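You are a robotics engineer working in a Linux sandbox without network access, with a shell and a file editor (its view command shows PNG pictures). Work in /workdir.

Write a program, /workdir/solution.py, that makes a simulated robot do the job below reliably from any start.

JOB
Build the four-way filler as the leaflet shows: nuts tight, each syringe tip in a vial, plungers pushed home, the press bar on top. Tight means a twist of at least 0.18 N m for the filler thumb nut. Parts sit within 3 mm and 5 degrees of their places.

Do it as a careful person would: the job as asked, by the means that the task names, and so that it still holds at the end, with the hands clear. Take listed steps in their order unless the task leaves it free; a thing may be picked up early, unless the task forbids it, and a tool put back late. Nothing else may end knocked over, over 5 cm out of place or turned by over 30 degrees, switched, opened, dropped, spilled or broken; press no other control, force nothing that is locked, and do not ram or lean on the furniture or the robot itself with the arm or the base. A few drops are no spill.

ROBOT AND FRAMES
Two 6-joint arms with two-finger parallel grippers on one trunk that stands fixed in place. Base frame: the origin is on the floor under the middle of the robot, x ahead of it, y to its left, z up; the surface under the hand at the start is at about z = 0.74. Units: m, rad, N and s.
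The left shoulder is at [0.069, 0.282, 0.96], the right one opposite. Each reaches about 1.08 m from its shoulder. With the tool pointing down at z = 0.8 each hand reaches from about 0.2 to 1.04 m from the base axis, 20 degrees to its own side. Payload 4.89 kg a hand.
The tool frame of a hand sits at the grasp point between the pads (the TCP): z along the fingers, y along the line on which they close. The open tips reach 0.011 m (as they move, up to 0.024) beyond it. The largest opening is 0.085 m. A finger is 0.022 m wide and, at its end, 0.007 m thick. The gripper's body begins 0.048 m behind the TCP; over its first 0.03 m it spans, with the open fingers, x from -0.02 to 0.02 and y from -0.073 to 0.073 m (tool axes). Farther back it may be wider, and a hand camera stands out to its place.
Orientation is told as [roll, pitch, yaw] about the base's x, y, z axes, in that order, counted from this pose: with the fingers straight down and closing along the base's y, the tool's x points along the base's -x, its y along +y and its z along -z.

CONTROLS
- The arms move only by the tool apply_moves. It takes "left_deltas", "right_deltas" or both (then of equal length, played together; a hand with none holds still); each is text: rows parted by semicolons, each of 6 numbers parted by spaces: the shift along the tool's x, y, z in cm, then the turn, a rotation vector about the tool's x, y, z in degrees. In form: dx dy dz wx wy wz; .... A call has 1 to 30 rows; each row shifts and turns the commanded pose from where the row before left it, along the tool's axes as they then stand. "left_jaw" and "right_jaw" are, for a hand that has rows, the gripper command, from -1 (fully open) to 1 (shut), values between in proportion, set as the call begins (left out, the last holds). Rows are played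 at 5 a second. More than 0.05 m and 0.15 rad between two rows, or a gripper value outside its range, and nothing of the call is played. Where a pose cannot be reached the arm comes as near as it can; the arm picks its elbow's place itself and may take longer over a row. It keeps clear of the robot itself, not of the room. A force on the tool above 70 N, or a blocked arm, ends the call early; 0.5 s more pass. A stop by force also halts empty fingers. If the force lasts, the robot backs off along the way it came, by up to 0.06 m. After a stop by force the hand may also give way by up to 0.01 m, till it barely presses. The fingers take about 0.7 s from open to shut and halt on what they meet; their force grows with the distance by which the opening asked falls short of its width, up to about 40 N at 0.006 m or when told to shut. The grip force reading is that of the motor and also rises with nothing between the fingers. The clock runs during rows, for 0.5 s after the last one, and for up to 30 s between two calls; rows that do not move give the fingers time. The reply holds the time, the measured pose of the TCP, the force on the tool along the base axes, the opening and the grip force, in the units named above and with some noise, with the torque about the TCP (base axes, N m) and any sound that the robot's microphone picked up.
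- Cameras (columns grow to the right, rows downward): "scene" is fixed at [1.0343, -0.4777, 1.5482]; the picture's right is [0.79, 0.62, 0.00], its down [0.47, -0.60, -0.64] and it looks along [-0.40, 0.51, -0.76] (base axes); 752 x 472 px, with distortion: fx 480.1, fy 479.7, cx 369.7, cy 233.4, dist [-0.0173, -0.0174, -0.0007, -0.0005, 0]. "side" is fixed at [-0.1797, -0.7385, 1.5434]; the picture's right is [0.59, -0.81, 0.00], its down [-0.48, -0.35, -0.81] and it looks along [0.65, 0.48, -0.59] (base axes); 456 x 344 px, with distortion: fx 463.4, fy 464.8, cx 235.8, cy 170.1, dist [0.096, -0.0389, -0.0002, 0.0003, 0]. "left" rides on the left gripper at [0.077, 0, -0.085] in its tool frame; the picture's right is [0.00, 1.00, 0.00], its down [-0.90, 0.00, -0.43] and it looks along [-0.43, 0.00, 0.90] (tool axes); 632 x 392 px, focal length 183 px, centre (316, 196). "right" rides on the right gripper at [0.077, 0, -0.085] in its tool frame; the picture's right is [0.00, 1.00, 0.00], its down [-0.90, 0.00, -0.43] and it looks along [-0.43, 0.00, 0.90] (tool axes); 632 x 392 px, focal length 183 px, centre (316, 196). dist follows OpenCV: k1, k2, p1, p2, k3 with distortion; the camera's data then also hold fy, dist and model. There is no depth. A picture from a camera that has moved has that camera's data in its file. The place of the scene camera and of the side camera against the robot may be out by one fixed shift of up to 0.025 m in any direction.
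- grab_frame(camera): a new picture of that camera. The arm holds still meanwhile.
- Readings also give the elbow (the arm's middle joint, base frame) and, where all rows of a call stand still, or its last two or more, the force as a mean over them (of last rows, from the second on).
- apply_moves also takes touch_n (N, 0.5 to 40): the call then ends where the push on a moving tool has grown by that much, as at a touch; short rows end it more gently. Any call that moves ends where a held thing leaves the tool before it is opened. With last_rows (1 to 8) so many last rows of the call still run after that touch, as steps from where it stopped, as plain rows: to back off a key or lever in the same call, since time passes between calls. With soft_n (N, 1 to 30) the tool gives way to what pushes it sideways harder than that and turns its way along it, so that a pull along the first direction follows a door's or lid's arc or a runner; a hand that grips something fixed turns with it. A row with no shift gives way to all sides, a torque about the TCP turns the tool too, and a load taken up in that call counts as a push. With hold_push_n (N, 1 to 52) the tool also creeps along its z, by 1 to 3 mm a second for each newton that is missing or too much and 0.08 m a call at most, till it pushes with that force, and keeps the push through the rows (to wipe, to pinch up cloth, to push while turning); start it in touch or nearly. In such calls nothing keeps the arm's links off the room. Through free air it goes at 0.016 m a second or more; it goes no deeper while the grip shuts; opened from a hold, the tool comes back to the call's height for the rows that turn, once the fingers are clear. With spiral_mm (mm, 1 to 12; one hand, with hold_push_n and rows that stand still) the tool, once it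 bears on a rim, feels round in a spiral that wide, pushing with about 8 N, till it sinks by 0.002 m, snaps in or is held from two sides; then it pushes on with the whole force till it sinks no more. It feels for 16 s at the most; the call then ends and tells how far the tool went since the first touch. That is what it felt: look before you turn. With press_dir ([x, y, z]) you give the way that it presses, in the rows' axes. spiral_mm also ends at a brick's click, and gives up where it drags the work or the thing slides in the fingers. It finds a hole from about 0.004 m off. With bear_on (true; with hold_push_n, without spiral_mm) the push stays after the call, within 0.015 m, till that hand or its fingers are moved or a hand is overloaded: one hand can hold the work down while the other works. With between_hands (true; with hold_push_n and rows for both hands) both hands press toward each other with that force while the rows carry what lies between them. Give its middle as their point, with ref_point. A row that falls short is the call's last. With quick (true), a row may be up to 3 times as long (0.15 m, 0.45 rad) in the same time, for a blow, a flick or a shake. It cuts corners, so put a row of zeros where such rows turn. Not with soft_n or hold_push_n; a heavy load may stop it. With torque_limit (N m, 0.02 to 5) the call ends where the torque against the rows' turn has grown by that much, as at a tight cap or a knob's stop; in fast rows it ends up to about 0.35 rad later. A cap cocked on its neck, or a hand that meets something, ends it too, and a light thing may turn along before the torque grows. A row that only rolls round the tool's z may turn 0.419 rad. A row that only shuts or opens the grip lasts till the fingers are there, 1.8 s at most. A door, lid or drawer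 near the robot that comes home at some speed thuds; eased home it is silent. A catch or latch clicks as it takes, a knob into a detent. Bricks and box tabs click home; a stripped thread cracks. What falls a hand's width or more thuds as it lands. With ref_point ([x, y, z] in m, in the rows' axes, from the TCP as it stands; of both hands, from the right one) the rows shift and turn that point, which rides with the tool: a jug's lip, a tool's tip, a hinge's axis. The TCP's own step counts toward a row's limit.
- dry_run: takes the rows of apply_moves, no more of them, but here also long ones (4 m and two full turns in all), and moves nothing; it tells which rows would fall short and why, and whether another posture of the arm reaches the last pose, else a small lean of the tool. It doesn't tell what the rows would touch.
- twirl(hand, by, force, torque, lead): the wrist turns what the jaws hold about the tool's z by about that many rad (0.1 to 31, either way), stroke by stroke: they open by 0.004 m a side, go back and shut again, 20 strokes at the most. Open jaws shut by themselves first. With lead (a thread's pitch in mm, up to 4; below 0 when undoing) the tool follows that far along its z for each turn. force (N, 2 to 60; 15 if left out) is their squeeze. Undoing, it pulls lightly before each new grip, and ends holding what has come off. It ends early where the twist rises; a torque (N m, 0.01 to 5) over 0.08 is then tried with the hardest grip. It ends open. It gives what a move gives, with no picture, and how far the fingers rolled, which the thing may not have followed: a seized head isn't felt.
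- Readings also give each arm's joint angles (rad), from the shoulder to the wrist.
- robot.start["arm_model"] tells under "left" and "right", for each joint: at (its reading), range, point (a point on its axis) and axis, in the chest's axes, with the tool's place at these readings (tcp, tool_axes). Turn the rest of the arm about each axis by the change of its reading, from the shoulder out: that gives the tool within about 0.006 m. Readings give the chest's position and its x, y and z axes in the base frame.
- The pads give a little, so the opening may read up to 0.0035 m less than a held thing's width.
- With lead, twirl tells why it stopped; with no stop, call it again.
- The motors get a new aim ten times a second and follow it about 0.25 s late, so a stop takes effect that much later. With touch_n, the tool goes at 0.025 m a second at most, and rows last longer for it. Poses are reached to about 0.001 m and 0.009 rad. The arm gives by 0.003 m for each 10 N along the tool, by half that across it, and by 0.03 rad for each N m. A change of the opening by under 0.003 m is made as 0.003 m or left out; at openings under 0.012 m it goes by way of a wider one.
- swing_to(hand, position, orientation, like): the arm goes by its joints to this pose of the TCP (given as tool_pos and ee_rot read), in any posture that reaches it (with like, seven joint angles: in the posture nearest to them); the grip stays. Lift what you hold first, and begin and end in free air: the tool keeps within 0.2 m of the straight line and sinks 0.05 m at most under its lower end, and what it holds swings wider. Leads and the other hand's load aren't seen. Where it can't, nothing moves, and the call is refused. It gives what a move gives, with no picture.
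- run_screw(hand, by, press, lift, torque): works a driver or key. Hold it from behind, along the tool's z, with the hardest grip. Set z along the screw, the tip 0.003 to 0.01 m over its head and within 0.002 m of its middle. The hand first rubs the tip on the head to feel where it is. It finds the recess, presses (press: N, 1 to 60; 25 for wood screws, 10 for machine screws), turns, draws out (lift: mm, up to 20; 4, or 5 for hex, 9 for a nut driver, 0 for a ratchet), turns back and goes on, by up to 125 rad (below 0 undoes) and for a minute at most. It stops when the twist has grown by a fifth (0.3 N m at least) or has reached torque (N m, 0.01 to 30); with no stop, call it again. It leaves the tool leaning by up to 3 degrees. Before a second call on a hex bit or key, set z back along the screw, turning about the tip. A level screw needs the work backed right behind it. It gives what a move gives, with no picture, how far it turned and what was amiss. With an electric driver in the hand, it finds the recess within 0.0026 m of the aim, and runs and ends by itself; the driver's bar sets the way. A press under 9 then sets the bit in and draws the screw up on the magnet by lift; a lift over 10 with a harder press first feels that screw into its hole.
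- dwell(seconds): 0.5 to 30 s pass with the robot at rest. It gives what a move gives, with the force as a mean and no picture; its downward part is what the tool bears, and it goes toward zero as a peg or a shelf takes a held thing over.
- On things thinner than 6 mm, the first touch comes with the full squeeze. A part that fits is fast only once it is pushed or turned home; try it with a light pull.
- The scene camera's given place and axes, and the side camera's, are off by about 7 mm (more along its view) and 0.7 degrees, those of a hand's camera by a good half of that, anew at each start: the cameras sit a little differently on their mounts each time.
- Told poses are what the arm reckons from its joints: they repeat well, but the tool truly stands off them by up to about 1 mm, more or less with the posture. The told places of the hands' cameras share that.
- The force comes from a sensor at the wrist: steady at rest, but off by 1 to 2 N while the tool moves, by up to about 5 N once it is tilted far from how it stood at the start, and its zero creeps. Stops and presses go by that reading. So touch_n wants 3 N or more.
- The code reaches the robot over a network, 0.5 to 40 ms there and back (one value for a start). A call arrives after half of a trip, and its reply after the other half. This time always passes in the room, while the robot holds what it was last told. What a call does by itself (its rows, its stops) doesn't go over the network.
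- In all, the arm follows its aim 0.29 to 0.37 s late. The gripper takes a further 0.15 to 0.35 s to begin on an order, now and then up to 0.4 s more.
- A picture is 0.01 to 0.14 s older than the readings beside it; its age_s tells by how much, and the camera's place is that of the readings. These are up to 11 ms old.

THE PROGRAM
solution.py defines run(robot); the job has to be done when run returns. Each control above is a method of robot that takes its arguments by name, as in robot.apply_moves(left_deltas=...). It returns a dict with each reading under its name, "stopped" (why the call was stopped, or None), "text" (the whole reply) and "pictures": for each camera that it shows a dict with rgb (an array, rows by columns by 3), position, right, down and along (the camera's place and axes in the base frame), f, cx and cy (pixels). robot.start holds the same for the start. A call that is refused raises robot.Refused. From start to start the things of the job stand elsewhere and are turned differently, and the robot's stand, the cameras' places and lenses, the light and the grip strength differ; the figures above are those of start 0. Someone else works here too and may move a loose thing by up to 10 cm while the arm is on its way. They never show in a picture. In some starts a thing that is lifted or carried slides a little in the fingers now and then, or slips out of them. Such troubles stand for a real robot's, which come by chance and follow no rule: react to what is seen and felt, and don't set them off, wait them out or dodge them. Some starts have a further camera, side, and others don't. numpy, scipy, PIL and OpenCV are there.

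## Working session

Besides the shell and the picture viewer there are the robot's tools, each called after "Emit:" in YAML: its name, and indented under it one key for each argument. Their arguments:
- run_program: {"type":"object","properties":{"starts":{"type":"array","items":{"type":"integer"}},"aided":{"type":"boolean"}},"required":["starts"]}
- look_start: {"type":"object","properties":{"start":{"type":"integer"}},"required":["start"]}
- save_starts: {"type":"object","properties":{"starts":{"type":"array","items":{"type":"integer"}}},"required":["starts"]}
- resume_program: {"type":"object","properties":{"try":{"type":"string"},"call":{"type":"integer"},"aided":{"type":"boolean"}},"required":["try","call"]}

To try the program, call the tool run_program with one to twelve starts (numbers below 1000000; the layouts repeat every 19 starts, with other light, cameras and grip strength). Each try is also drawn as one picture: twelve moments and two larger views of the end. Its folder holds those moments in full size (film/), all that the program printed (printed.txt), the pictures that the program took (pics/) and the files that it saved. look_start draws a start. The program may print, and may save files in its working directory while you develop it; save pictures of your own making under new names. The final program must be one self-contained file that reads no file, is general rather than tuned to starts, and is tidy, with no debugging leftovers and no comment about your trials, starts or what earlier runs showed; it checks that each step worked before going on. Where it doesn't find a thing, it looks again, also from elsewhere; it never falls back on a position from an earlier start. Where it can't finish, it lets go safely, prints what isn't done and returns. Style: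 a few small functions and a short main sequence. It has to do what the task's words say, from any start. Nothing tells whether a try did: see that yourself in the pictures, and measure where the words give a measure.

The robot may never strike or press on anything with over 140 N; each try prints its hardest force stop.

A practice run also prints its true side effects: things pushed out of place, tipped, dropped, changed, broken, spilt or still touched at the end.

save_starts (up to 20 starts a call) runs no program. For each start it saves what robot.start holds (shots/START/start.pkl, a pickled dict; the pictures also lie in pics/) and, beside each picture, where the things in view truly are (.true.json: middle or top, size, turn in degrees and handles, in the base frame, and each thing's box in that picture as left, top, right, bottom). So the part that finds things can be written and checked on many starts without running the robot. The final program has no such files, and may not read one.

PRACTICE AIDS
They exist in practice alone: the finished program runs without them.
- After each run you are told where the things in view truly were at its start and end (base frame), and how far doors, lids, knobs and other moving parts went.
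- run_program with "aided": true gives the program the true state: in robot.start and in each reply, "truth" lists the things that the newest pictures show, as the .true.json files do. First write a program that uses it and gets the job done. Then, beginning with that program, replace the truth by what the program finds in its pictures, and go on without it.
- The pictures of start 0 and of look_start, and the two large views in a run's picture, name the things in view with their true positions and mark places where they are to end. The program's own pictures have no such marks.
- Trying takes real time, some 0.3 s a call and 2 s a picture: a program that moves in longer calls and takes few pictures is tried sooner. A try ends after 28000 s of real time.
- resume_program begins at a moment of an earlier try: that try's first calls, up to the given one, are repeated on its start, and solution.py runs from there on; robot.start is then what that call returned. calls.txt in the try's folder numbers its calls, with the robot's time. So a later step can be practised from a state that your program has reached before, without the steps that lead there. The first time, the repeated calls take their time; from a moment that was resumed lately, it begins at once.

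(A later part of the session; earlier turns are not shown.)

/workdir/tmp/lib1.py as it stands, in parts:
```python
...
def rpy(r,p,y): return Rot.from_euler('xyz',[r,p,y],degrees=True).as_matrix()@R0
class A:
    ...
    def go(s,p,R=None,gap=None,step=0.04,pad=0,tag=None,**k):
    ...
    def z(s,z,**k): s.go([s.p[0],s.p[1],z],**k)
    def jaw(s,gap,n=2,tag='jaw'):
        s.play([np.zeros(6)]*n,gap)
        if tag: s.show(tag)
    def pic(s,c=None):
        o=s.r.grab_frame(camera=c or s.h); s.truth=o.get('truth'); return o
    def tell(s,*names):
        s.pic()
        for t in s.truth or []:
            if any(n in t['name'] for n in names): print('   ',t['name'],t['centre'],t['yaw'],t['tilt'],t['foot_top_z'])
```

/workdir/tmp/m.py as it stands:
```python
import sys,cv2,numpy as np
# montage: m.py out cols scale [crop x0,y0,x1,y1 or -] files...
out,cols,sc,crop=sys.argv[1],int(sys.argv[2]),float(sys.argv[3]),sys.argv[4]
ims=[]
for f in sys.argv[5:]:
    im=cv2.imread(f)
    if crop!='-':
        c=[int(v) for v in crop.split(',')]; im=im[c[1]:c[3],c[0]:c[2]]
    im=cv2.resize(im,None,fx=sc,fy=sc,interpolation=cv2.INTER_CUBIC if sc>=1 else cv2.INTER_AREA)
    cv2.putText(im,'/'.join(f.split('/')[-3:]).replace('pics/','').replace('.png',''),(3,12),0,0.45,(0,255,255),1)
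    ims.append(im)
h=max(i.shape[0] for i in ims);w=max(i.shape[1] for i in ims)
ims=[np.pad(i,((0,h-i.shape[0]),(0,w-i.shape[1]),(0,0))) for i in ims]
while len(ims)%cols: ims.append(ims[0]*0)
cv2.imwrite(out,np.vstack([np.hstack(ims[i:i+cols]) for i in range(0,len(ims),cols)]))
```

```bash
cd /workdir; P=runs/004_start0/pics; python3 tmp/m.py tmp/b.png 4 2 216,110,416,330 $P/007_left.png $P/011_left.png $P/015_left.png $P/082_left.png $P/094_right.png $P/098_right.png $P/100_right.png $P/105_right.png $P/119_right.png $P/121_right.png $P/126_right.png $P/132_right.png; sed -n 75,84p runs/004_start0/calls.txt
```

```text
75 114.4 s apply_moves
76 115.5 s apply_moves
77 115.5 s grab_frame
78 118.0 s apply_moves
79 119.6 s apply_moves
80 119.6 s grab_frame
81 121.0 s apply_moves
82 121.0 s grab_frame
83 122.1 s apply_moves
84 123.5 s apply_moves
```

View /workdir/tmp/b.png

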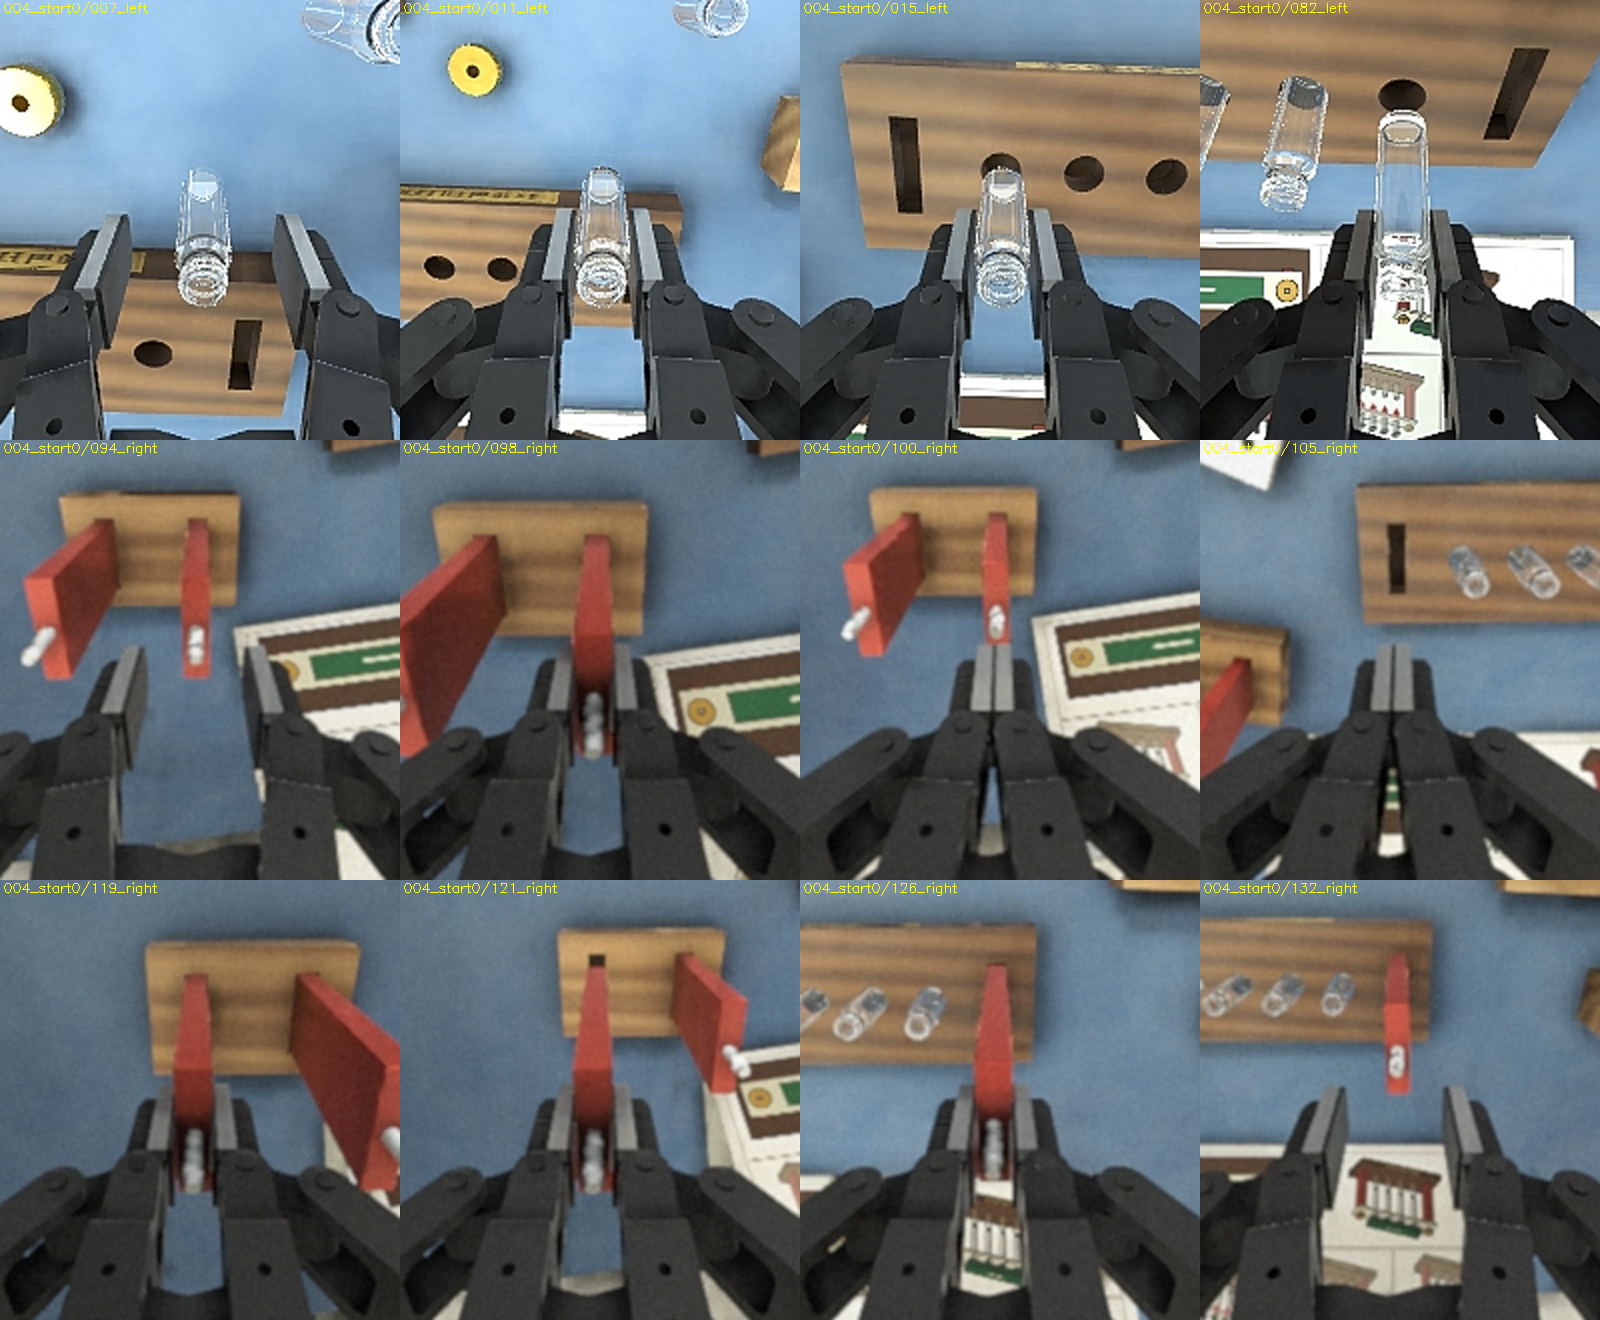

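```bash
cd /workdir; sed -i "s/o\['stopped'\] or '',\[l for l in o\['text'\].split('\\\\n') if not l.startswith(('left_'/(o['stopped'] or '')[:90],[l for l in o['text'].split('\\\\n') if not l.startswith(('stopped in','left_'/" tmp/lib1.py; grep -n "stopped in" tmp/lib1.py | cut -c1-80; cat tmp/lib1.py > solution.py; cat >> solution.py <<'E'
BX,BY,BA=0.7313,-0.03385,np.radians(-92.5)
def at(s,z): return np.array([BX+s*np.cos(BA),BY+s*np.sin(BA),z])
def run(robot):
    L=A(robot,'left'); R=A(robot,'right')
    R.go([0.60,-0.15,1.0],rpy(0,0,0))
    for g in (0.085,0.06,0.044,0.03,0.018,0):
        R.go([0.62,-0.19,0.775],gap=g,pad=4); R.z(0.74,touch_n=3,step=0.002,tag='table'); R.z(0.775)
    R.z(1.0)
    for (x,y),s in (((0.821,-0.2665),0.105),):
        R.go([x,y,1.0],rpy(0,0,-12),gap=0.035); R.z(0.93)
        R.z(0.885,touch_n=5,tag='down'); R.jaw(0)
        R.z(0.95,step=0.02,tag='up')
        R.z(1.0); R.go(at(s,1.0),rpy(0,0,-2.5)); R.z(0.912,tag='over'); R.pic()
        R.z(0.87,touch_n=5,step=0.003,tag='insert')
        if R.p[2]>0.897: R.go(R.p,hold_push_n=8,spiral_mm=3,pad=3,tag='spiral')
        R.go(R.p,hold_push_n=25,pad=6,tag='push')
        R.jaw(0.035); R.z(0.96); R.tell('upright','base'); R.z(1.0)
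    R.go([0.603,-0.317,0.95],rpy(0,0,-27),gap=0.06); R.z(0.85); R.pic(); R.z(0.776,touch_n=4,tag='down'); R.jaw(0); R.pic()
    R.z(0.85,tag='up',step=0.02); R.pic(); R.z(0.97); R.go(at(0,0.97),rpy(0,0,-2.5)); R.z(0.925,tag='over'); R.pic()
    R.z(0.88,touch_n=4,step=0.003,tag='insert'); R.pic(); R.tell('plate','upright')
    if R.p[2]>0.91: R.go(R.p,hold_push_n=8,spiral_mm=3,pad=3,tag='spiral')
    R.tell('plate','upright')
E
```

```text
12:        print(tag,h[0],np.round(np.array(o[h+'_tool_pos'])*1000,1),np.round(n
```

Emit:
resume_program:
  try: "004_start0"
  call: 110
  aided: true

```text
start 0: the program ran to its end; ended at 256 s after 51 calls; force stops 0; side effects: none; picture: runs/005_start0/film.png
truly, at the start (base frame, m): filler base middle [0.732, -0.034, 0.751], turned -92.0 degrees; filler upright middle [0.821, -0.266, 0.824], turned -102.0 degrees; filler upright middle [0.808, -0.328, 0.824], turned -102.0 degrees; syringe plate middle [0.603, -0.317, 0.76], turned -117.0 degrees; glass vial middle [0.65, 0.05, 0.773], turned 19.0 degrees; syringe barrel middle [0.764, 0.396, 0.789], turned -93.0 degrees; glass vial middle [0.58, 0.094, 0.773], turned -97.0 degrees; syringe barrel middle [0.762, 0.348, 0.789], turned -93.0 degrees; glass vial middle [0.912, 0.291, 0.773], turned -24.0 degrees; syringe barrel middle [0.759, 0.3, 0.789], turned -93.0 degrees; glass vial middle [0.954, 0.222, 0.773], turned 180.0 degrees; syringe barrel middle [0.756, 0.252, 0.789], turned -93.0 degrees; press bar middle [0.502, -0.324, 0.764], turned 42.0 degrees; filler thumb nut middle [0.503, 0.037, 0.748], turned 176.0 degrees; filler thumb nut middle [0.609, -0.016, 0.748], turned 121.0 degrees; filler plunger middle [0.661, 0.317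, 0.791], turned -95.0 degrees
truly, at the end (base frame, m): filler base middle [0.732, -0.034, 0.751], turned -92.0 degrees; filler upright middle [0.728, -0.139, 0.824], turned -93.0 degrees; filler upright middle [0.736, 0.071, 0.824], turned -92.0 degrees; syringe plate middle [0.603, -0.318, 0.76], turned -116.0 degrees; glass vial middle [0.729, -0.095, 0.779], turned 22.0 degrees; syringe barrel middle [0.764, 0.396, 0.789], turned -93.0 degrees; glass vial middle [0.731, -0.055, 0.779], turned -104.0 degrees; syringe barrel middle [0.762, 0.348, 0.789], turned -93.0 degrees; glass vial middle [0.732, -0.014, 0.779], turned -24.0 degrees; syringe barrel middle [0.759, 0.3, 0.789], turned -93.0 degrees; glass vial middle [0.734, 0.026, 0.779], turned -180.0 degrees; syringe barrel middle [0.756, 0.252, 0.789], turned -93.0 degrees; press bar middle [0.502, -0.324, 0.764], turned 42.0 degrees; filler thumb nut middle [0.503, 0.037, 0.748], turned 176.0 degrees; filler thumb nut middle [0.609, -0.016, 0.748], turned 121.0 degrees; filler plunger middle [0.661, 0.317, 0.791], turned -95.0 degrees
19.6 -189.6  763.5] [-0.3 -0.1 -0.4] F [1.2, 0.4, 0.8] M [-0.03, 0.17, 0.0] gap 0.0 28.4 t 211.4 stopped in row 8 (right hand): the force on the tool changed by as much as was asked; the  
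down r [ 821.5 -266.5  884.4] [  0.2   0.4 -11.7] F [1.0, 0.2, 0.4] M [-0.02, 0.13, 0.0] gap 0.0348 0.2 t 219.5  
jaw r [ 821.5 -266.5  884.4] [  0.2   0.4 -11.7] F [1.2, 0.3, 0.5] M [-0.05, 0.16, 0.0] gap 0.012 40.0 t 221.2  
up r [ 821.4 -266.4  949.5] [  0.2   0.4 -11.7] F [1.5, 0.2, -0.3] M [-0.02, 0.2, -0.03] gap 0.012 39.9 t 222.6  
over r [ 727.  -138.5  911.6] [-0.3 -0.2 -2.7] F [0.4, -0.1, -1.1] M [0.03, 0.04, 0.0] gap 0.012 39.7 t 226.4  
insert r [ 727.1 -138.4  884.6] [-0.3 -0.1 -2.7] F [1.1, -0.1, 0.5] M [0.04, 0.15, -0.01] gap 0.012 39.6 t 229.3 stopped in row 12 (right hand): the force on the tool changed by as much as was asked; the 
push r [ 728.2 -138.   884.3] [-0.3 -0.2 -2.7] F [-5.2, -0.6, 25.6] M [-0.15, 0.28, 0.01] gap 0.012 40.0 t 231.4  
jaw r [ 728.3 -138.3  883.5] [-0.3 -0.2 -2.7] F [0.1, 0.3, -0.2] M [-0.04, 0.02, 0.0] gap 0.0348 0.0 t 233.2  
SHORT r [ 727.6 -139.   947.4] [-0.3 -0.2 -2.7] F [1.5, -0.4, 0.5] M [0.08, 0.22, -0.04] gap 0.0348 0.1 t 234.3  
    filler base [0.732, -0.034, 0.751] -92.0 0 [0.74, 0.762]
    filler upright [0.728, -0.139, 0.824] -93.0 0 [0.746, 0.903]
    filler upright [0.736, 0.071, 0.824] -92.0 0 [0.746, 0.903]
down r [ 603.  -316.6  782.6] [  0.    0.2 -26.9] F [0.6, -0.1, 0.6] M [-0.01, 0.03, 0.0] gap 0.06 0.0 t 242.2 stopped in row 2 (right hand): the force on the tool changed by as much as was asked; the  
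jaw r [ 602.8 -316.6  787.4] [  0.1   0.  -26.9] F [-0.8, 1.1, 13.2] M [0.05, 0.13, -0.02] gap 0.0 30.0 t 244.5  
up r [ 603.  -316.6  829.3] [  0.    0.  -26.9] F [1.2, 0.3, -0.9] M [-0.03, 0.17, -0.03] gap 0.0 32.1 t 245.6 stopped in row 3 (right hand): the held thing left the tool; the commanded pose is now the 
over r [731.8 -34.1 925. ] [ 0.  -0.1 -2.6] F [0.7, 0.2, -0.3] M [-0.02, 0.1, -0.01] gap 0.0 32.0 t 252.2  
insert r [732.1 -34.  879.9] [ 0.   0.  -2.6] F [1.1, -0.2, 0.0] M [0.05, 0.13, 0.01] gap 0.0 31.4 t 256.1  
    filler upright [0.728, -0.139, 0.824] -93.0 0 [0.746, 0.903]
    filler upright [0.736, 0.071, 0.824] -92.0 0 [0.746, 0.903]
    syringe plate [0.603, -0.318, 0.76] -116.0 0 [0.756, 0.764]
    filler upright [0.728, -0.139, 0.824] -93.0 0 [0.746, 0.903]
    filler upright [0.736, 0.071, 0.824] -92.0 0 [0.746, 0.903]
    syringe plate [0.603, -0.318, 0.76] -116.0 0 [0.756, 0.764]
```

```bash
cd /workdir; ls runs; cat runs/005*/printed.txt | cut -c1-250 | head -22; ls runs/005*/pics | grep png | tr '\n' ' '; tail -1 runs/005*/calls.txt
```

```text
002_start0
003_start0
004_start0
005_start0
table r [ 618.9 -189.9  767.7] [-0.3  0.  -0.4] F [1.4, 0.5, 0.7] M [-0.08, 0.14, 0.02] gap 0.0852 0.1 t 189.3 stopped in row 7 (right hand): the force on the tool changed by as much as was asked; the  
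table r [ 620.  -190.3  772.5] [-0.3  0.  -0.4] F [0.7, 0.6, 0.8] M [-0.11, 0.05, 0.01] gap 0.0604 0.3 t 193.1 stopped in row 4 (right hand): the force on the tool changed by as much as was asked; the  
table r [ 620.1 -190.3  773.7] [-0.4  0.  -0.4] F [1.7, 0.0, 0.8] M [-0.04, 0.19, -0.01] gap 0.0444 0.1 t 197.2 stopped in row 3 (right hand): the force on the tool changed by as much as was asked; the  
table r [ 619.7 -189.6  774. ] [-0.4 -0.1 -0.4] F [1.2, 0.4, 0.6] M [-0.07, 0.16, -0.01] gap 0.0304 0.1 t 201.2 stopped in row 3 (right hand): the force on the tool changed by as much as was asked; the  
table r [ 620.3 -190.4  763.7] [-0.3  0.  -0.4] F [0.3, 0.7, 0.8] M [-0.09, 0.07, 0.01] gap 0.0184 0.0 t 206.2 stopped in row 8 (right hand): the force on the tool changed by as much as was asked; the  
table r [ 619.6 -189.6  763.5] [-0.3 -0.1 -0.4] F [1.2, 0.4, 0.8] M [-0.03, 0.17, 0.0] gap 0.0 28.4 t 211.4 stopped in row 8 (right hand): the force on the tool changed by as much as was asked; the  
down r [ 821.5 -266.5  884.4] [  0.2   0.4 -11.7] F [1.0, 0.2, 0.4] M [-0.02, 0.13, 0.0] gap 0.0348 0.2 t 219.5  
jaw r [ 821.5 -266.5  884.4] [  0.2   0.4 -11.7] F [1.2, 0.3, 0.5] M [-0.05, 0.16, 0.0] gap 0.012 40.0 t 221.2  
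up r [ 821.4 -266.4  949.5] [  0.2   0.4 -11.7] F [1.5, 0.2, -0.3] M [-0.02, 0.2, -0.03] gap 0.012 39.9 t 222.6  
over r [ 727.  -138.5  911.6] [-0.3 -0.2 -2.7] F [0.4, -0.1, -1.1] M [0.03, 0.04, 0.0] gap 0.012 39.7 t 226.4  
insert r [ 727.1 -138.4  884.6] [-0.3 -0.1 -2.7] F [1.1, -0.1, 0.5] M [0.04, 0.15, -0.01] gap 0.012 39.6 t 229.3 stopped in row 12 (right hand): the force on the tool changed by as much as was asked; the 
push r [ 728.2 -138.   884.3] [-0.3 -0.2 -2.7] F [-5.2, -0.6, 25.6] M [-0.15, 0.28, 0.01] gap 0.012 40.0 t 231.4  
jaw r [ 728.3 -138.3  883.5] [-0.3 -0.2 -2.7] F [0.1, 0.3, -0.2] M [-0.04, 0.02, 0.0] gap 0.0348 0.0 t 233.2  
SHORT r [ 727.6 -139.   947.4] [-0.3 -0.2 -2.7] F [1.5, -0.4, 0.5] M [0.08, 0.22, -0.04] gap 0.0348 0.1 t 234.3  
    filler base [0.732, -0.034, 0.751] -92.0 0 [0.74, 0.762]
    filler upright [0.728, -0.139, 0.824] -93.0 0 [0.746, 0.903]
    filler upright [0.736, 0.071, 0.824] -92.0 0 [0.746, 0.903]
down r [ 603.  -316.6  782.6] [  0.    0.2 -26.9] F [0.6, -0.1, 0.6] M [-0.01, 0.03, 0.0] gap 0.06 0.0 t 242.2 stopped in row 2 (right hand): the force on the tool changed by as much as was asked; the  
jaw r [ 602.8 -316.6  787.4] [  0.1   0.  -26.9] F [-0.8, 1.1, 13.2] M [0.05, 0.13, -0.02] gap 0.0 30.0 t 244.5  
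up r [ 603.  -316.6  829.3] [  0.    0.  -26.9] F [1.2, 0.3, -0.9] M [-0.03, 0.17, -0.03] gap 0.0 32.1 t 245.6 stopped in row 3 (right hand): the held thing left the tool; the commanded pose is now the 
over r [731.8 -34.1 925. ] [ 0.  -0.1 -2.6] F [0.7, 0.2, -0.3] M [-0.02, 0.1, -0.01] gap 0.0 32.0 t 252.2  
insert r [732.1 -34.  879.9] [ 0.   0.  -2.6] F [1.1, -0.2, 0.0] M [0.05, 0.13, 0.01] gap 0.0 31.4 t 256.1  
167_right.png 172_right.png 177_right.png 180_right.png 182_right.png 187_right.png 189_right.png 190_right.png 191_right.png 161 256.1 s grab_frame
```

```bash
cd /workdir; sed -n 135,150p runs/005_start0/calls.txt | tr '\n' ';'; cat tmp/lib1.py > solution.py; cat >> solution.py <<'E'
BX,BY,BA=0.7313,-0.03385,np.radians(-92.5)
def at(s,z): return np.array([BX+s*np.cos(BA),BY+s*np.sin(BA),z])
def run(robot):
    L=A(robot,'left'); R=A(robot,'right')
    R.z(0.99)
    R.go([0.6028,-0.3175,0.99],rpy(0,0,63.6),gap=0.06); R.z(0.85); R.pic(); R.z(0.777,touch_n=4,tag='down'); R.pic(); R.jaw(0); R.pic()
    R.z(0.85,tag='up',step=0.02); R.pic(); R.z(0.97); R.go(at(0,0.97),rpy(0,0,87.5)); R.z(0.935,tag='over'); R.pic()
    R.z(0.88,touch_n=4,step=0.003,tag='insert'); R.tell('plate','upright')
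    if R.p[2]>0.91: R.go(R.p,hold_push_n=8,spiral_mm=3,pad=3,tag='spiral')
    R.tell('plate','upright')
    R.jaw(0.06); R.z(0.96); R.tell('plate','upright')
    R.go([0.609,-0.016,0.96],rpy(0,0,0),gap=0.045); R.z(0.82); R.pic(); R.z(0.768,touch_n=4,tag='down'); R.pic(); R.jaw(0); R.pic()
    R.z(0.82,tag='up'); R.pic(); R.z(0.97); R.go(at(0.105,0.97)); R.z(0.94); R.pic(); R.z(0.90,touch_n=3,step=0.002,tag='onto'); R.tell('nut','plate')
E
```

```text
135 222.6 s apply_moves;136 223.7 s apply_moves;137 225.2 s apply_moves;138 226.4 s apply_moves;139 226.4 s grab_frame;140 229.3 s apply_moves;141 231.4 s apply_moves;142 233.2 s apply_moves;143 234.3 s apply_moves;144 234.3 s grab_frame;145 235.4 s apply_moves;146 237.3 s apply_moves;147 238.5 s apply_moves;148 238.5 s grab_frame;149 242.2 s apply_moves;150 244.5 s apply_moves;
```

Emit:
resume_program:
  try: "005_start0"
  call: 161
  aided: true

```text
start 0: the program ran to its end; ended at 297 s after 35 calls; force stops 0; side effects: sy nut2 is still touched; picture: runs/006_start0/film.png
truly, at the start (base frame, m): filler base middle [0.732, -0.034, 0.751], turned -92.0 degrees; filler upright middle [0.821, -0.266, 0.824], turned -102.0 degrees; filler upright middle [0.808, -0.328, 0.824], turned -102.0 degrees; syringe plate middle [0.603, -0.317, 0.76], turned -117.0 degrees; glass vial middle [0.65, 0.05, 0.773], turned 19.0 degrees; syringe barrel middle [0.764, 0.396, 0.789], turned -93.0 degrees; glass vial middle [0.58, 0.094, 0.773], turned -97.0 degrees; syringe barrel middle [0.762, 0.348, 0.789], turned -93.0 degrees; glass vial middle [0.912, 0.291, 0.773], turned -24.0 degrees; syringe barrel middle [0.759, 0.3, 0.789], turned -93.0 degrees; glass vial middle [0.954, 0.222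, 0.773], turned 180.0 degrees; syringe barrel middle [0.756, 0.252, 0.789], turned -93.0 degrees; press bar middle [0.502, -0.324, 0.764], turned 42.0 degrees; filler thumb nut middle [0.503, 0.037, 0.748], turned 176.0 degrees; filler thumb nut middle [0.609, -0.016, 0.748], turned 121.0 degrees; filler plunger middle [0.661, 0.317, 0.791], turned -95.0 degrees
truly, at the end (base frame, m): filler base middle [0.732, -0.034, 0.751], turned -92.0 degrees; filler upright middle [0.82, -0.268, 0.824], turned -102.0 degrees; filler upright middle [0.735, 0.066, 0.825], turned -92.0 degrees; syringe plate middle [0.732, -0.038, 0.856], turned -92.0 degrees; glass vial middle [0.729, -0.095, 0.779], turned 22.0 degrees; syringe barrel middle [0.764, 0.396, 0.789], turned -93.0 degrees; glass vial middle [0.731, -0.055, 0.779], turned -104.0 degrees; syringe barrel middle [0.762, 0.348, 0.789], turned -93.0 degrees; glass vial middle [0.732, -0.014, 0.779], turned -24.0 degrees; syringe barrel middle [0.759, 0.3, 0.789], turned -93.0 degrees; glass vial middle [0.734, 0.026, 0.779], turned -180.0 degrees; syringe barrel middle [0.756, 0.252, 0.789], turned -93.0 degrees; press bar middle [0.502, -0.324, 0.764], turned 42.0 degrees; filler thumb nut middle [0.503, 0.037, 0.748], turned 176.0 degrees; filler thumb nut middle [0.727, -0.14, 0.88], turned 121.0 degrees; filler plunger middle [0.661, 0.317, 0.791], turned -95.0 degrees
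down r [ 602.3 -316.9  777.1] [-0.1  0.2 63.7] F [0.5, -0.5, 0.2] M [0.08, 0.06, -0.01] gap 0.0608 0.0 t 263.7  
jaw r [ 602.4 -316.9  777.1] [-0.1  0.2 63.7] F [0.4, -0.3, 0.4] M [0.04, 0.05, 0.0] gap 0.044 39.2 t 266.0  
up r [ 602.3 -317.1  850.4] [-0.1  0.2 63.7] F [0.8, 0.3, -0.8] M [-0.02, 0.1, -0.03] gap 0.044 39.8 t 267.5  
over r [731.9 -34.  934.9] [-0.1 -0.2 87.4] F [1.0, 0.0, -0.4] M [0.0, 0.11, 0.0] gap 0.044 40.0 t 272.1  
insert r [732.2 -33.2 900. ] [ 0.  -0.2 87.6] F [0.2, 0.3, -1.0] M [-0.03, 0.03, -0.01] gap 0.044 39.9 t 275.6 stopped in row 15 (right hand): the force on the tool changed by as much as was asked; the 
    filler upright [0.82, -0.268, 0.824] -102.0 0 [0.746, 0.903]
    filler upright [0.736, 0.071, 0.825] -92.0 0 [0.746, 0.903]
    syringe plate [0.733, -0.034, 0.883] -92.0 2 [0.875, 0.891]
    filler upright [0.82, -0.268, 0.824] -102.0 0 [0.746, 0.903]
    filler upright [0.736, 0.071, 0.825] -92.0 0 [0.746, 0.903]
    syringe plate [0.733, -0.034, 0.883] -92.0 2 [0.875, 0.891]
jaw r [732.2 -33.4 900. ] [ 0.  -0.2 87.6] F [0.2, 0.2, -0.2] M [-0.01, 0.01, -0.03] gap 0.0604 0.1 t 277.0  
    filler upright [0.82, -0.268, 0.824] -102.0 0 [0.746, 0.903]
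    filler upright [0.735, 0.066, 0.825] -92.0 4 [0.746, 0.903]
    syringe plate [0.732, -0.038, 0.856] -92.0 17 [0.817, 0.895]
down r [609.  -16.2 768.2] [-0.3  0.   0. ] F [1.2, 0.6, 0.0] M [-0.07, 0.17, 0.0] gap 0.0452 0.0 t 285.2  
jaw r [608.9 -16.3 768.2] [-0.3  0.   0. ] F [0.7, 0.1, 0.1] M [-0.03, 0.11, -0.01] gap 0.026 39.7 t 286.9  
up r [608.6 -15.9 820. ] [-0.3  0.   0. ] F [1.1, 0.0, -0.4] M [0.0, 0.15, -0.03] gap 0.026 39.3 t 287.9  
onto r [ 726.7 -139.5  899.9] [-0.3  0.   0. ] F [0.8, 0.1, -0.2] M [0.01, 0.1, -0.01] gap 0.026 39.3 t 296.6  
    syringe plate [0.732, -0.038, 0.856] -92.0 17 [0.817, 0.895]
    filler thumb nut [0.503, 0.037, 0.748] 176.0 0 [0.74, 0.756]
    filler thumb nut [0.727, -0.14, 0.88] 121.0 0 [0.872, 0.888]
```

```bash
cd /workdir; ls runs/006*/pics | grep png | tr '\n' ' '; tail -1 runs/006*/calls.txt; python3 tmp/m.py tmp/b.png 4 1.5 180,60,450,330 $(ls runs/006*/pics/*right.png | grep -v /000)
```

```text
193_right.png 197_right.png 199_right.png 201_right.png 203_right.png 208_right.png 210_right.png 211_right.png 214_right.png 217_right.png 220_right.png 222_right.png 224_right.png 228_right.png 230_right.png 196 296.6 s grab_frame
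```

View /workdir/tmp/b.png

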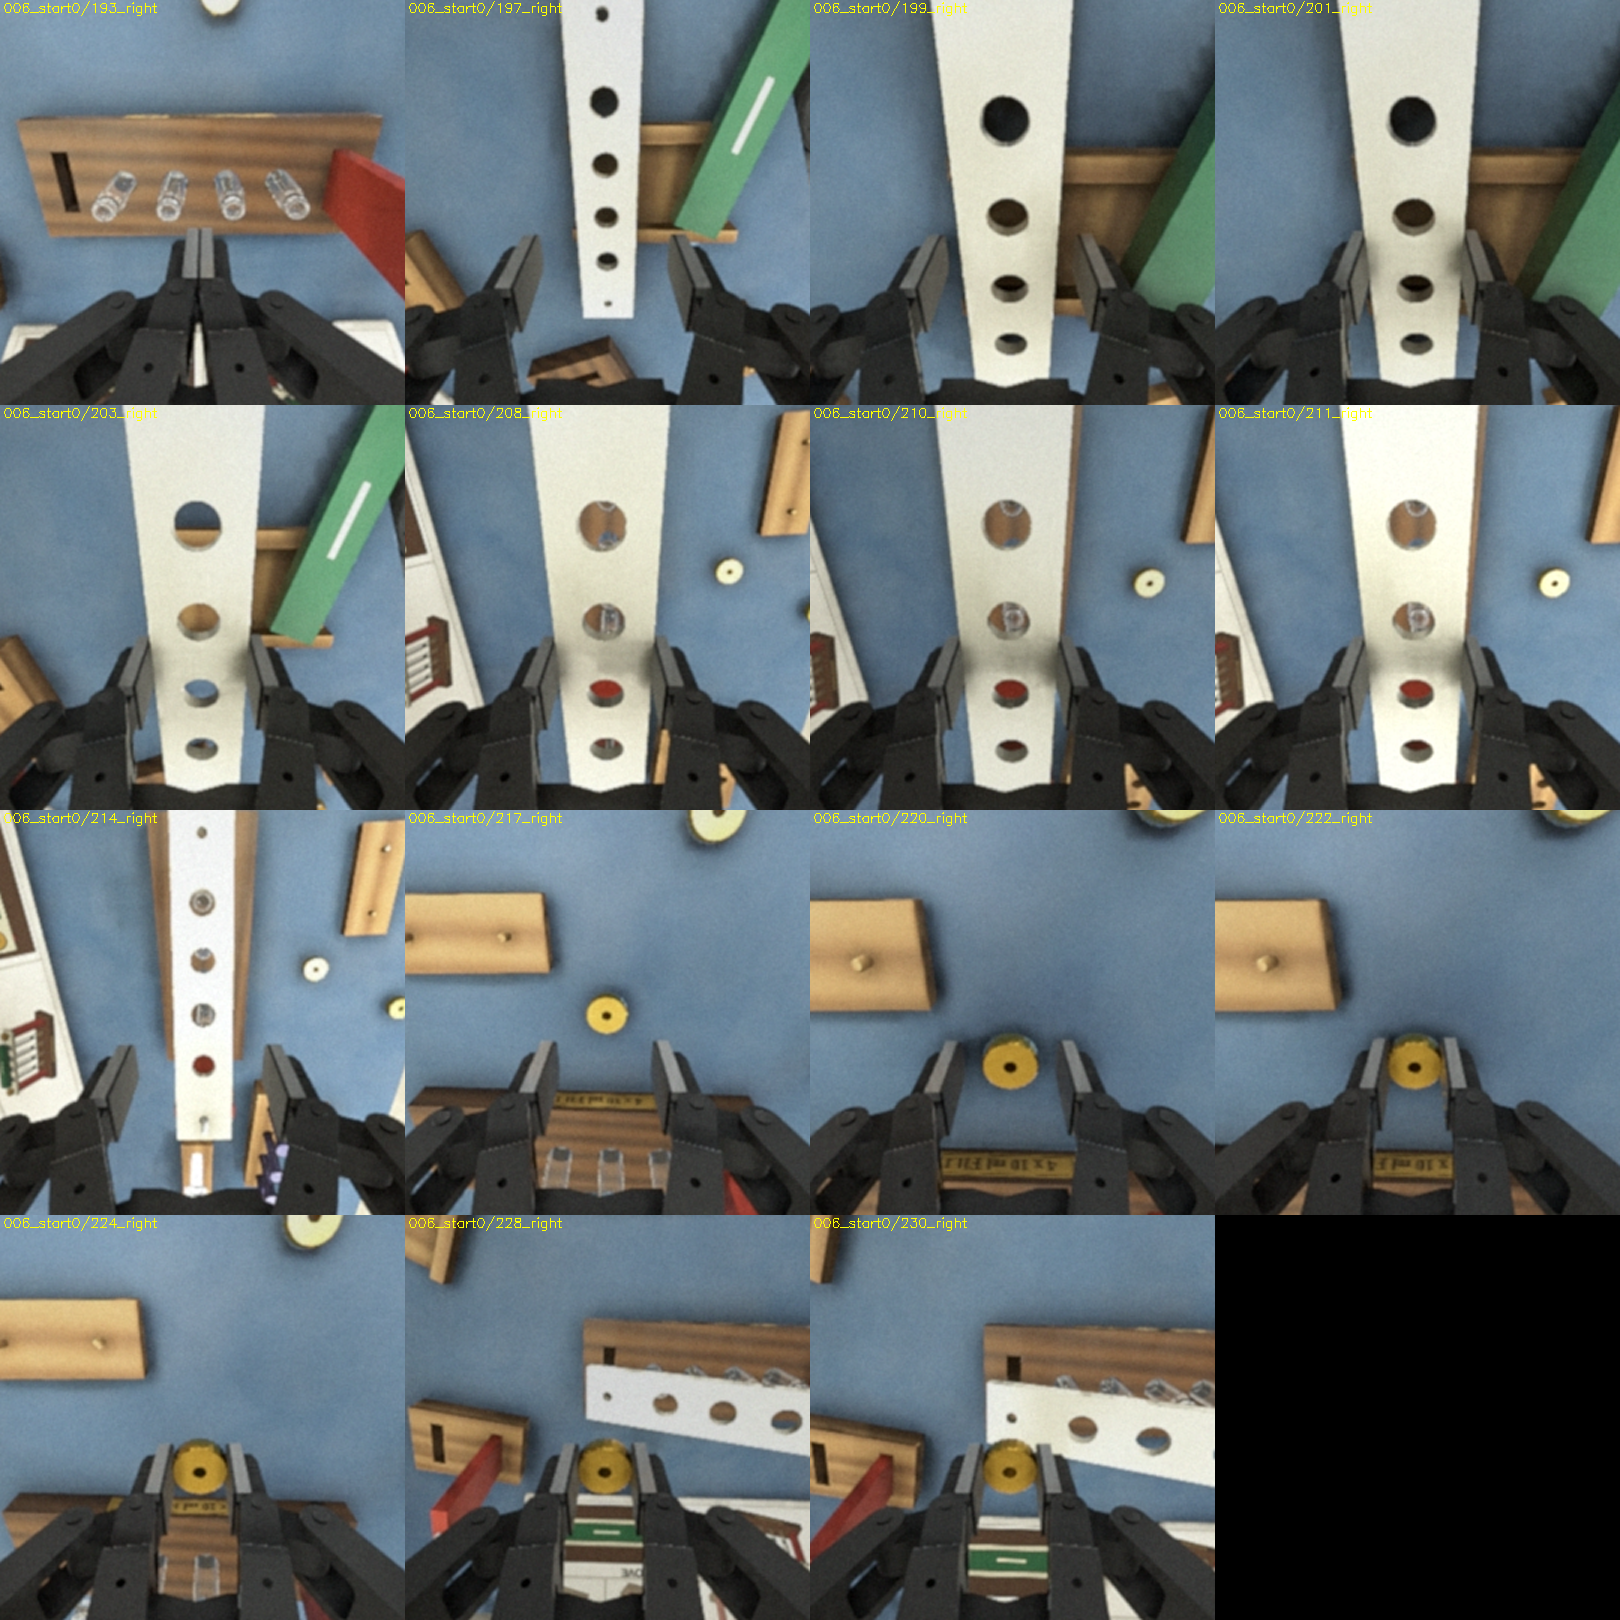

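```bash
cd /workdir; cat tmp/lib1.py > solution.py; cat >> solution.py <<'E'
BX,BY,BA=0.7315,-0.0340,np.radians(-92.5)
def at(s,z): return np.array([BX+s*np.cos(BA),BY+s*np.sin(BA),z])
def take(H,p,R,gap,shut,hi):
    for k in range(4):
        H.go([p[0],p[1],hi],R,gap=gap,pad=2); H.z(p[2]+0.03); H.z(p[2],touch_n=5); H.jaw(shut,tag=None)
        for z in np.linspace(p[2],hi,6)[1:]:
            H.z(z)
            if H.o['stopped']: break
        if not H.o['stopped']: return
        H.tell('upright')
def run(robot):
    L=A(robot,'left'); R=A(robot,'right')
    R.go([0.5,-0.45,1.05],rpy(0,0,0))
    for (x,y),s,pitch in (((0.650,0.050),0.06,0),((0.580,0.094),0.02,0),((0.912,0.291),-0.02,-20),((0.954,0.222),-0.06,-30)):
        take(L,[x,y,0.80],rpy(0,pitch,0),0.05,0.016,0.92)
        L.go(at(s,0.92)); L.z(0.83)
        L.z(0.795,touch_n=4,step=0.003,tag='insert')
        if L.p[2]>0.815: L.go(L.p,hold_push_n=6,spiral_mm=2,press_dir=list(L.R.T@[0,0,-1]),pad=3,tag='spiral')
        L.jaw(0.03,tag=None); L.z(0.92)
    L.go([0.5,0.4,1.05],rpy(0,0,0))
    for (x,y),s in (((0.821,-0.266),0.105),((0.808,-0.328),-0.105)):
        take(R,[x,y,0.885],rpy(0,0,-12),0.035,0,1.0)
        R.go(at(s,1.0),rpy(0,0,-2.5)); R.z(0.912)
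        R.z(0.87,touch_n=5,step=0.003,tag='insert')
        if R.p[2]>0.897: R.go(R.p,hold_push_n=8,spiral_mm=2,pad=3,tag='spiral')
        R.jaw(0.035,tag=None); R.z(1.0)
    take(R,[0.6028,-0.3175,0.777],rpy(0,0,63.2),0.06,0,0.97)
    R.go(at(0,0.97),rpy(0,0,87.5)); R.z(0.935)
    R.z(0.88,touch_n=4,step=0.003,tag='insert')
    if R.p[2]>0.91: R.go(R.p,hold_push_n=8,spiral_mm=3,pad=3,tag='spiral')
    R.jaw(0.06); R.z(0.98); R.tell('plate','upright')
    take(R,[0.609,-0.016,0.768],rpy(0,0,0),0.045,0,0.97)
    R.go(at(0.105,0.97)); R.z(0.94); R.pic(); R.z(0.90,touch_n=3,step=0.002,tag='onto'); R.tell('nut','plate')
E
```

```text
(no output)
```

Emit:
run_program:
  starts: [0]
  aided: true

```text
start 0: the program ran to its end; ended at 247 s after 121 calls; force stops 0; side effects: sy nut2 is still touched; picture: runs/007_start0/film.png
truly, at the start (base frame, m): filler base middle [0.732, -0.034, 0.751], turned -92.0 degrees; filler upright middle [0.821, -0.266, 0.824], turned -102.0 degrees; filler upright middle [0.808, -0.328, 0.824], turned -102.0 degrees; syringe plate middle [0.603, -0.317, 0.76], turned -117.0 degrees; glass vial middle [0.65, 0.05, 0.773], turned 19.0 degrees; syringe barrel middle [0.764, 0.396, 0.789], turned -93.0 degrees; glass vial middle [0.58, 0.094, 0.773], turned -97.0 degrees; syringe barrel middle [0.762, 0.348, 0.789], turned -93.0 degrees; glass vial middle [0.912, 0.291, 0.773], turned -24.0 degrees; syringe barrel middle [0.759, 0.3, 0.789], turned -93.0 degrees; glass vial middle [0.954, 0.222, 0.773], turned 180.0 degrees; syringe barrel middle [0.756, 0.252, 0.789], turned -93.0 degrees; press bar middle [0.502, -0.324, 0.764], turned 42.0 degrees; filler thumb nut middle [0.503, 0.037, 0.748],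 turned 176.0 degrees; filler thumb nut middle [0.609, -0.016, 0.748], turned 121.0 degrees; filler plunger middle [0.661, 0.317, 0.791], turned -95.0 degrees
truly, at the end (base frame, m): filler base middle [0.732, -0.034, 0.751], turned -92.0 degrees; filler upright middle [0.728, -0.135, 0.825], turned -92.0 degrees; filler upright middle [0.638, 0.081, 0.777], turned -103.0 degrees; syringe plate middle [0.732, -0.03, 0.856], turned -93.0 degrees; glass vial middle [0.757, -0.098, 0.771], turned 81.0 degrees; syringe barrel middle [0.764, 0.396, 0.789], turned -93.0 degrees; glass vial middle [0.704, -0.052, 0.771], turned -96.0 degrees; syringe barrel middle [0.762, 0.348, 0.789], turned -93.0 degrees; glass vial middle [0.762, -0.024, 0.771], turned 95.0 degrees; syringe barrel middle [0.759, 0.3, 0.789], turned -93.0 degrees; glass vial middle [0.734, 0.025, 0.779], turned -180.0 degrees; syringe barrel middle [0.756, 0.252, 0.789], turned -93.0 degrees; press bar middle [0.502, -0.324, 0.764], turned 41.0 degrees; filler thumb nut middle [0.503, 0.037, 0.748], turned 176.0 degrees; filler thumb nut middle [0.727, -0.139, 0.905], turned 121.0 degrees; filler plunger middle [0.661, 0.317, 0.791], turned -95.0 degrees
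: [-0.0019, -0.0011, -0.0004]']
SHORT l [951.  225.6 916.7] [  0.3 -29.5   0.9] F [0.2, -0.6, 0.8] M [0.08, 0.1, 0.05] gap 0.0504 0.1 t 116.7  
insert l [733.5  26.2 821.8] [  0.3 -29.6   0.9] F [0.7, 0.1, 2.7] M [0.0, 0.17, 0.02] gap 0.0176 18.8 t 131.1 stopped in row 5 (left hand): the force on the tool changed by as much as was asked; the c 
spiral l [731.3  26.  806.5] [ -1.7 -29.1   1.3] F [0.5, 0.6, 0.8] M [0.02, 0.08, 0.03] gap 0.0176 18.5 t 137.2 stopped in row 4 (left hand): it sank and bears again, or is held from two sides; the comm ['the left tool went since the first touch: [-0.0021, -0.0003, -0.0154]']
insert r [ 727.4 -138.6  884.7] [-0.2 -0.2 -2.7] F [0.6, -0.2, 1.5] M [0.03, 0.1, -0.01] gap 0.012 39.4 t 160.8 stopped in row 12 (right hand): the force on the tool changed by as much as was asked; the 
insert r [736.3  71.6 902.7] [ 0.   0.1 -2.4] F [0.3, 0.0, 0.7] M [0.02, -0.04, 0.01] gap 0.012 40.1 t 180.8 stopped in row 6 (right hand): the force on the tool changed by as much as was asked; the  
spiral r [737.   70.9 902.5] [ 0.1  0.2 -3.1] F [0.2, 0.9, 7.4] M [-0.01, 0.04, 0.06] gap 0.012 39.8 t 198.0  ['the right tool went since the first touch: [0.0008, -0.0008, -0.0004]']
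SHORT r [736.2  70.3 996. ] [ 0.2  0.1 -2.1] F [0.7, 0.6, -0.3] M [-0.07, 0.1, -0.02] gap 0.0348 0.2 t 201.2  
insert r [730.9 -33.3 924.6] [-0.1 -0.1 87.5] F [0.5, 0.9, -1.3] M [-0.12, 0.07, -0.02] gap 0.044 39.7 t 219.3 stopped in row 6 (right hand): the force on the tool changed by as much as was asked; the  
spiral r [731.5 -33.9 880.2] [-0.3  8.6 87.4] F [0.1, 1.5, 1.3] M [0.01, -0.04, 0.0] gap 0.044 39.5 t 225.7 stopped in row 4 (right hand): it sank and bears again, or is held from two sides; the com ['the right tool went since the first touch: [0.0, -0.0003, -0.0188]']
jaw r [731.5 -33.9 880.2] [-0.3  8.6 87.4] F [0.0, -0.3, 0.2] M [0.03, -0.01, -0.02] gap 0.0604 0.1 t 227.1  
    filler upright [0.728, -0.135, 0.825] -92.0 4 [0.746, 0.903]
    filler upright [0.638, 0.081, 0.777] -103.0 102 [0.735, 0.818]
    syringe plate [0.732, -0.03, 0.856] -93.0 17 [0.817, 0.895]
onto r [ 727.1 -139.1  925.2] [ 0.1  0.  -0.1] F [0.9, 0.0, 0.4] M [-0.02, 0.14, 0.0] gap 0.026 39.4 t 247.3 stopped in row 10 (right hand): the force on the tool changed by as much as was asked; the 
    syringe plate [0.732, -0.03, 0.856] -93.0 17 [0.817, 0.895]
    filler thumb nut [0.503, 0.037, 0.748] 176.0 0 [0.74, 0.756]
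    filler thumb nut [0.727, -0.139, 0.905] 121.0 0 [0.897, 0.913]
```

```bash
cd /workdir; head -14 runs/007*/printed.txt | cut -c1-230; tail -1 runs/007*/calls.txt
```

```text
insert l [728.7 -93.9 821.7] [0. 0. 0.] F [-0.6, 0.1, 0.5] M [-0.02, -0.09, 0.01] gap 0.0184 19.1 t 18.6 stopped in row 5 (left hand): the force on the tool changed by as much as was asked; the c 
spiral l [728.2 -94.  819.5] [-0.1  0.  -0.1] F [-0.2, -2.3, 4.6] M [-0.17, 0.01, 0.03] gap 0.0176 19.4 t 35.9  ['the left tool went since the first touch: [-0.0004, 0.0001, -0.0019]']
insert l [730.6 -54.7 820.8] [0.1 0.2 0.4] F [-0.8, -0.1, 0.9] M [-0.04, -0.13, 0.02] gap 0.0184 18.7 t 55.4 stopped in row 6 (left hand): the force on the tool changed by as much as was asked; the c 
spiral l [732.  -55.2 820. ] [0.2 0.2 1.6] F [-1.9, 2.5, 5.3] M [0.06, -0.03, 0.01] gap 0.0176 16.5 t 72.7  ['the left tool went since the first touch: [0.0014, -0.0007, -0.0012]']
SHORT l [915.7 289.2 918.3] [ -0.2 -20.2  -0.5] F [0.0, -0.4, 0.4] M [0.04, 0.03, 0.04] gap 0.05 0.1 t 78.9  
insert l [732.5 -14.9 821.6] [ -0.1 -20.2  -0.5] F [0.6, -0.1, 1.8] M [0.0, 0.12, 0.03] gap 0.0184 18.1 t 93.4 stopped in row 5 (left hand): the force on the tool changed by as much as was asked; the c 
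spiral l [730.3 -16.  821.3] [ -0.2 -20.5  -1.7] F [3.0, -0.7, 6.0] M [0.05, 0.0, 0.0] gap 0.018 17.6 t 110.7  ['the left tool went since the first touch: [-0.0019, -0.0011, -0.0004]']
SHORT l [951.  225.6 916.7] [  0.3 -29.5   0.9] F [0.2, -0.6, 0.8] M [0.08, 0.1, 0.05] gap 0.0504 0.1 t 116.7  
insert l [733.5  26.2 821.8] [  0.3 -29.6   0.9] F [0.7, 0.1, 2.7] M [0.0, 0.17, 0.02] gap 0.0176 18.8 t 131.1 stopped in row 5 (left hand): the force on the tool changed by as much as was asked; the c 
spiral l [731.3  26.  806.5] [ -1.7 -29.1   1.3] F [0.5, 0.6, 0.8] M [0.02, 0.08, 0.03] gap 0.0176 18.5 t 137.2 stopped in row 4 (left hand): it sank and bears again, or is held from two sides; the comm ['the left tool went since 
insert r [ 727.4 -138.6  884.7] [-0.2 -0.2 -2.7] F [0.6, -0.2, 1.5] M [0.03, 0.1, -0.01] gap 0.012 39.4 t 160.8 stopped in row 12 (right hand): the force on the tool changed by as much as was asked; the 
insert r [736.3  71.6 902.7] [ 0.   0.1 -2.4] F [0.3, 0.0, 0.7] M [0.02, -0.04, 0.01] gap 0.012 40.1 t 180.8 stopped in row 6 (right hand): the force on the tool changed by as much as was asked; the  
spiral r [737.   70.9 902.5] [ 0.1  0.2 -3.1] F [0.2, 0.9, 7.4] M [-0.01, 0.04, 0.06] gap 0.012 39.8 t 198.0  ['the right tool went since the first touch: [0.0008, -0.0008, -0.0004]']
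SHORT r [736.2  70.3 996. ] [ 0.2  0.1 -2.1] F [0.7, 0.6, -0.3] M [-0.07, 0.1, -0.02] gap 0.0348 0.2 t 201.2  
121 247.3 s grab_frame
```

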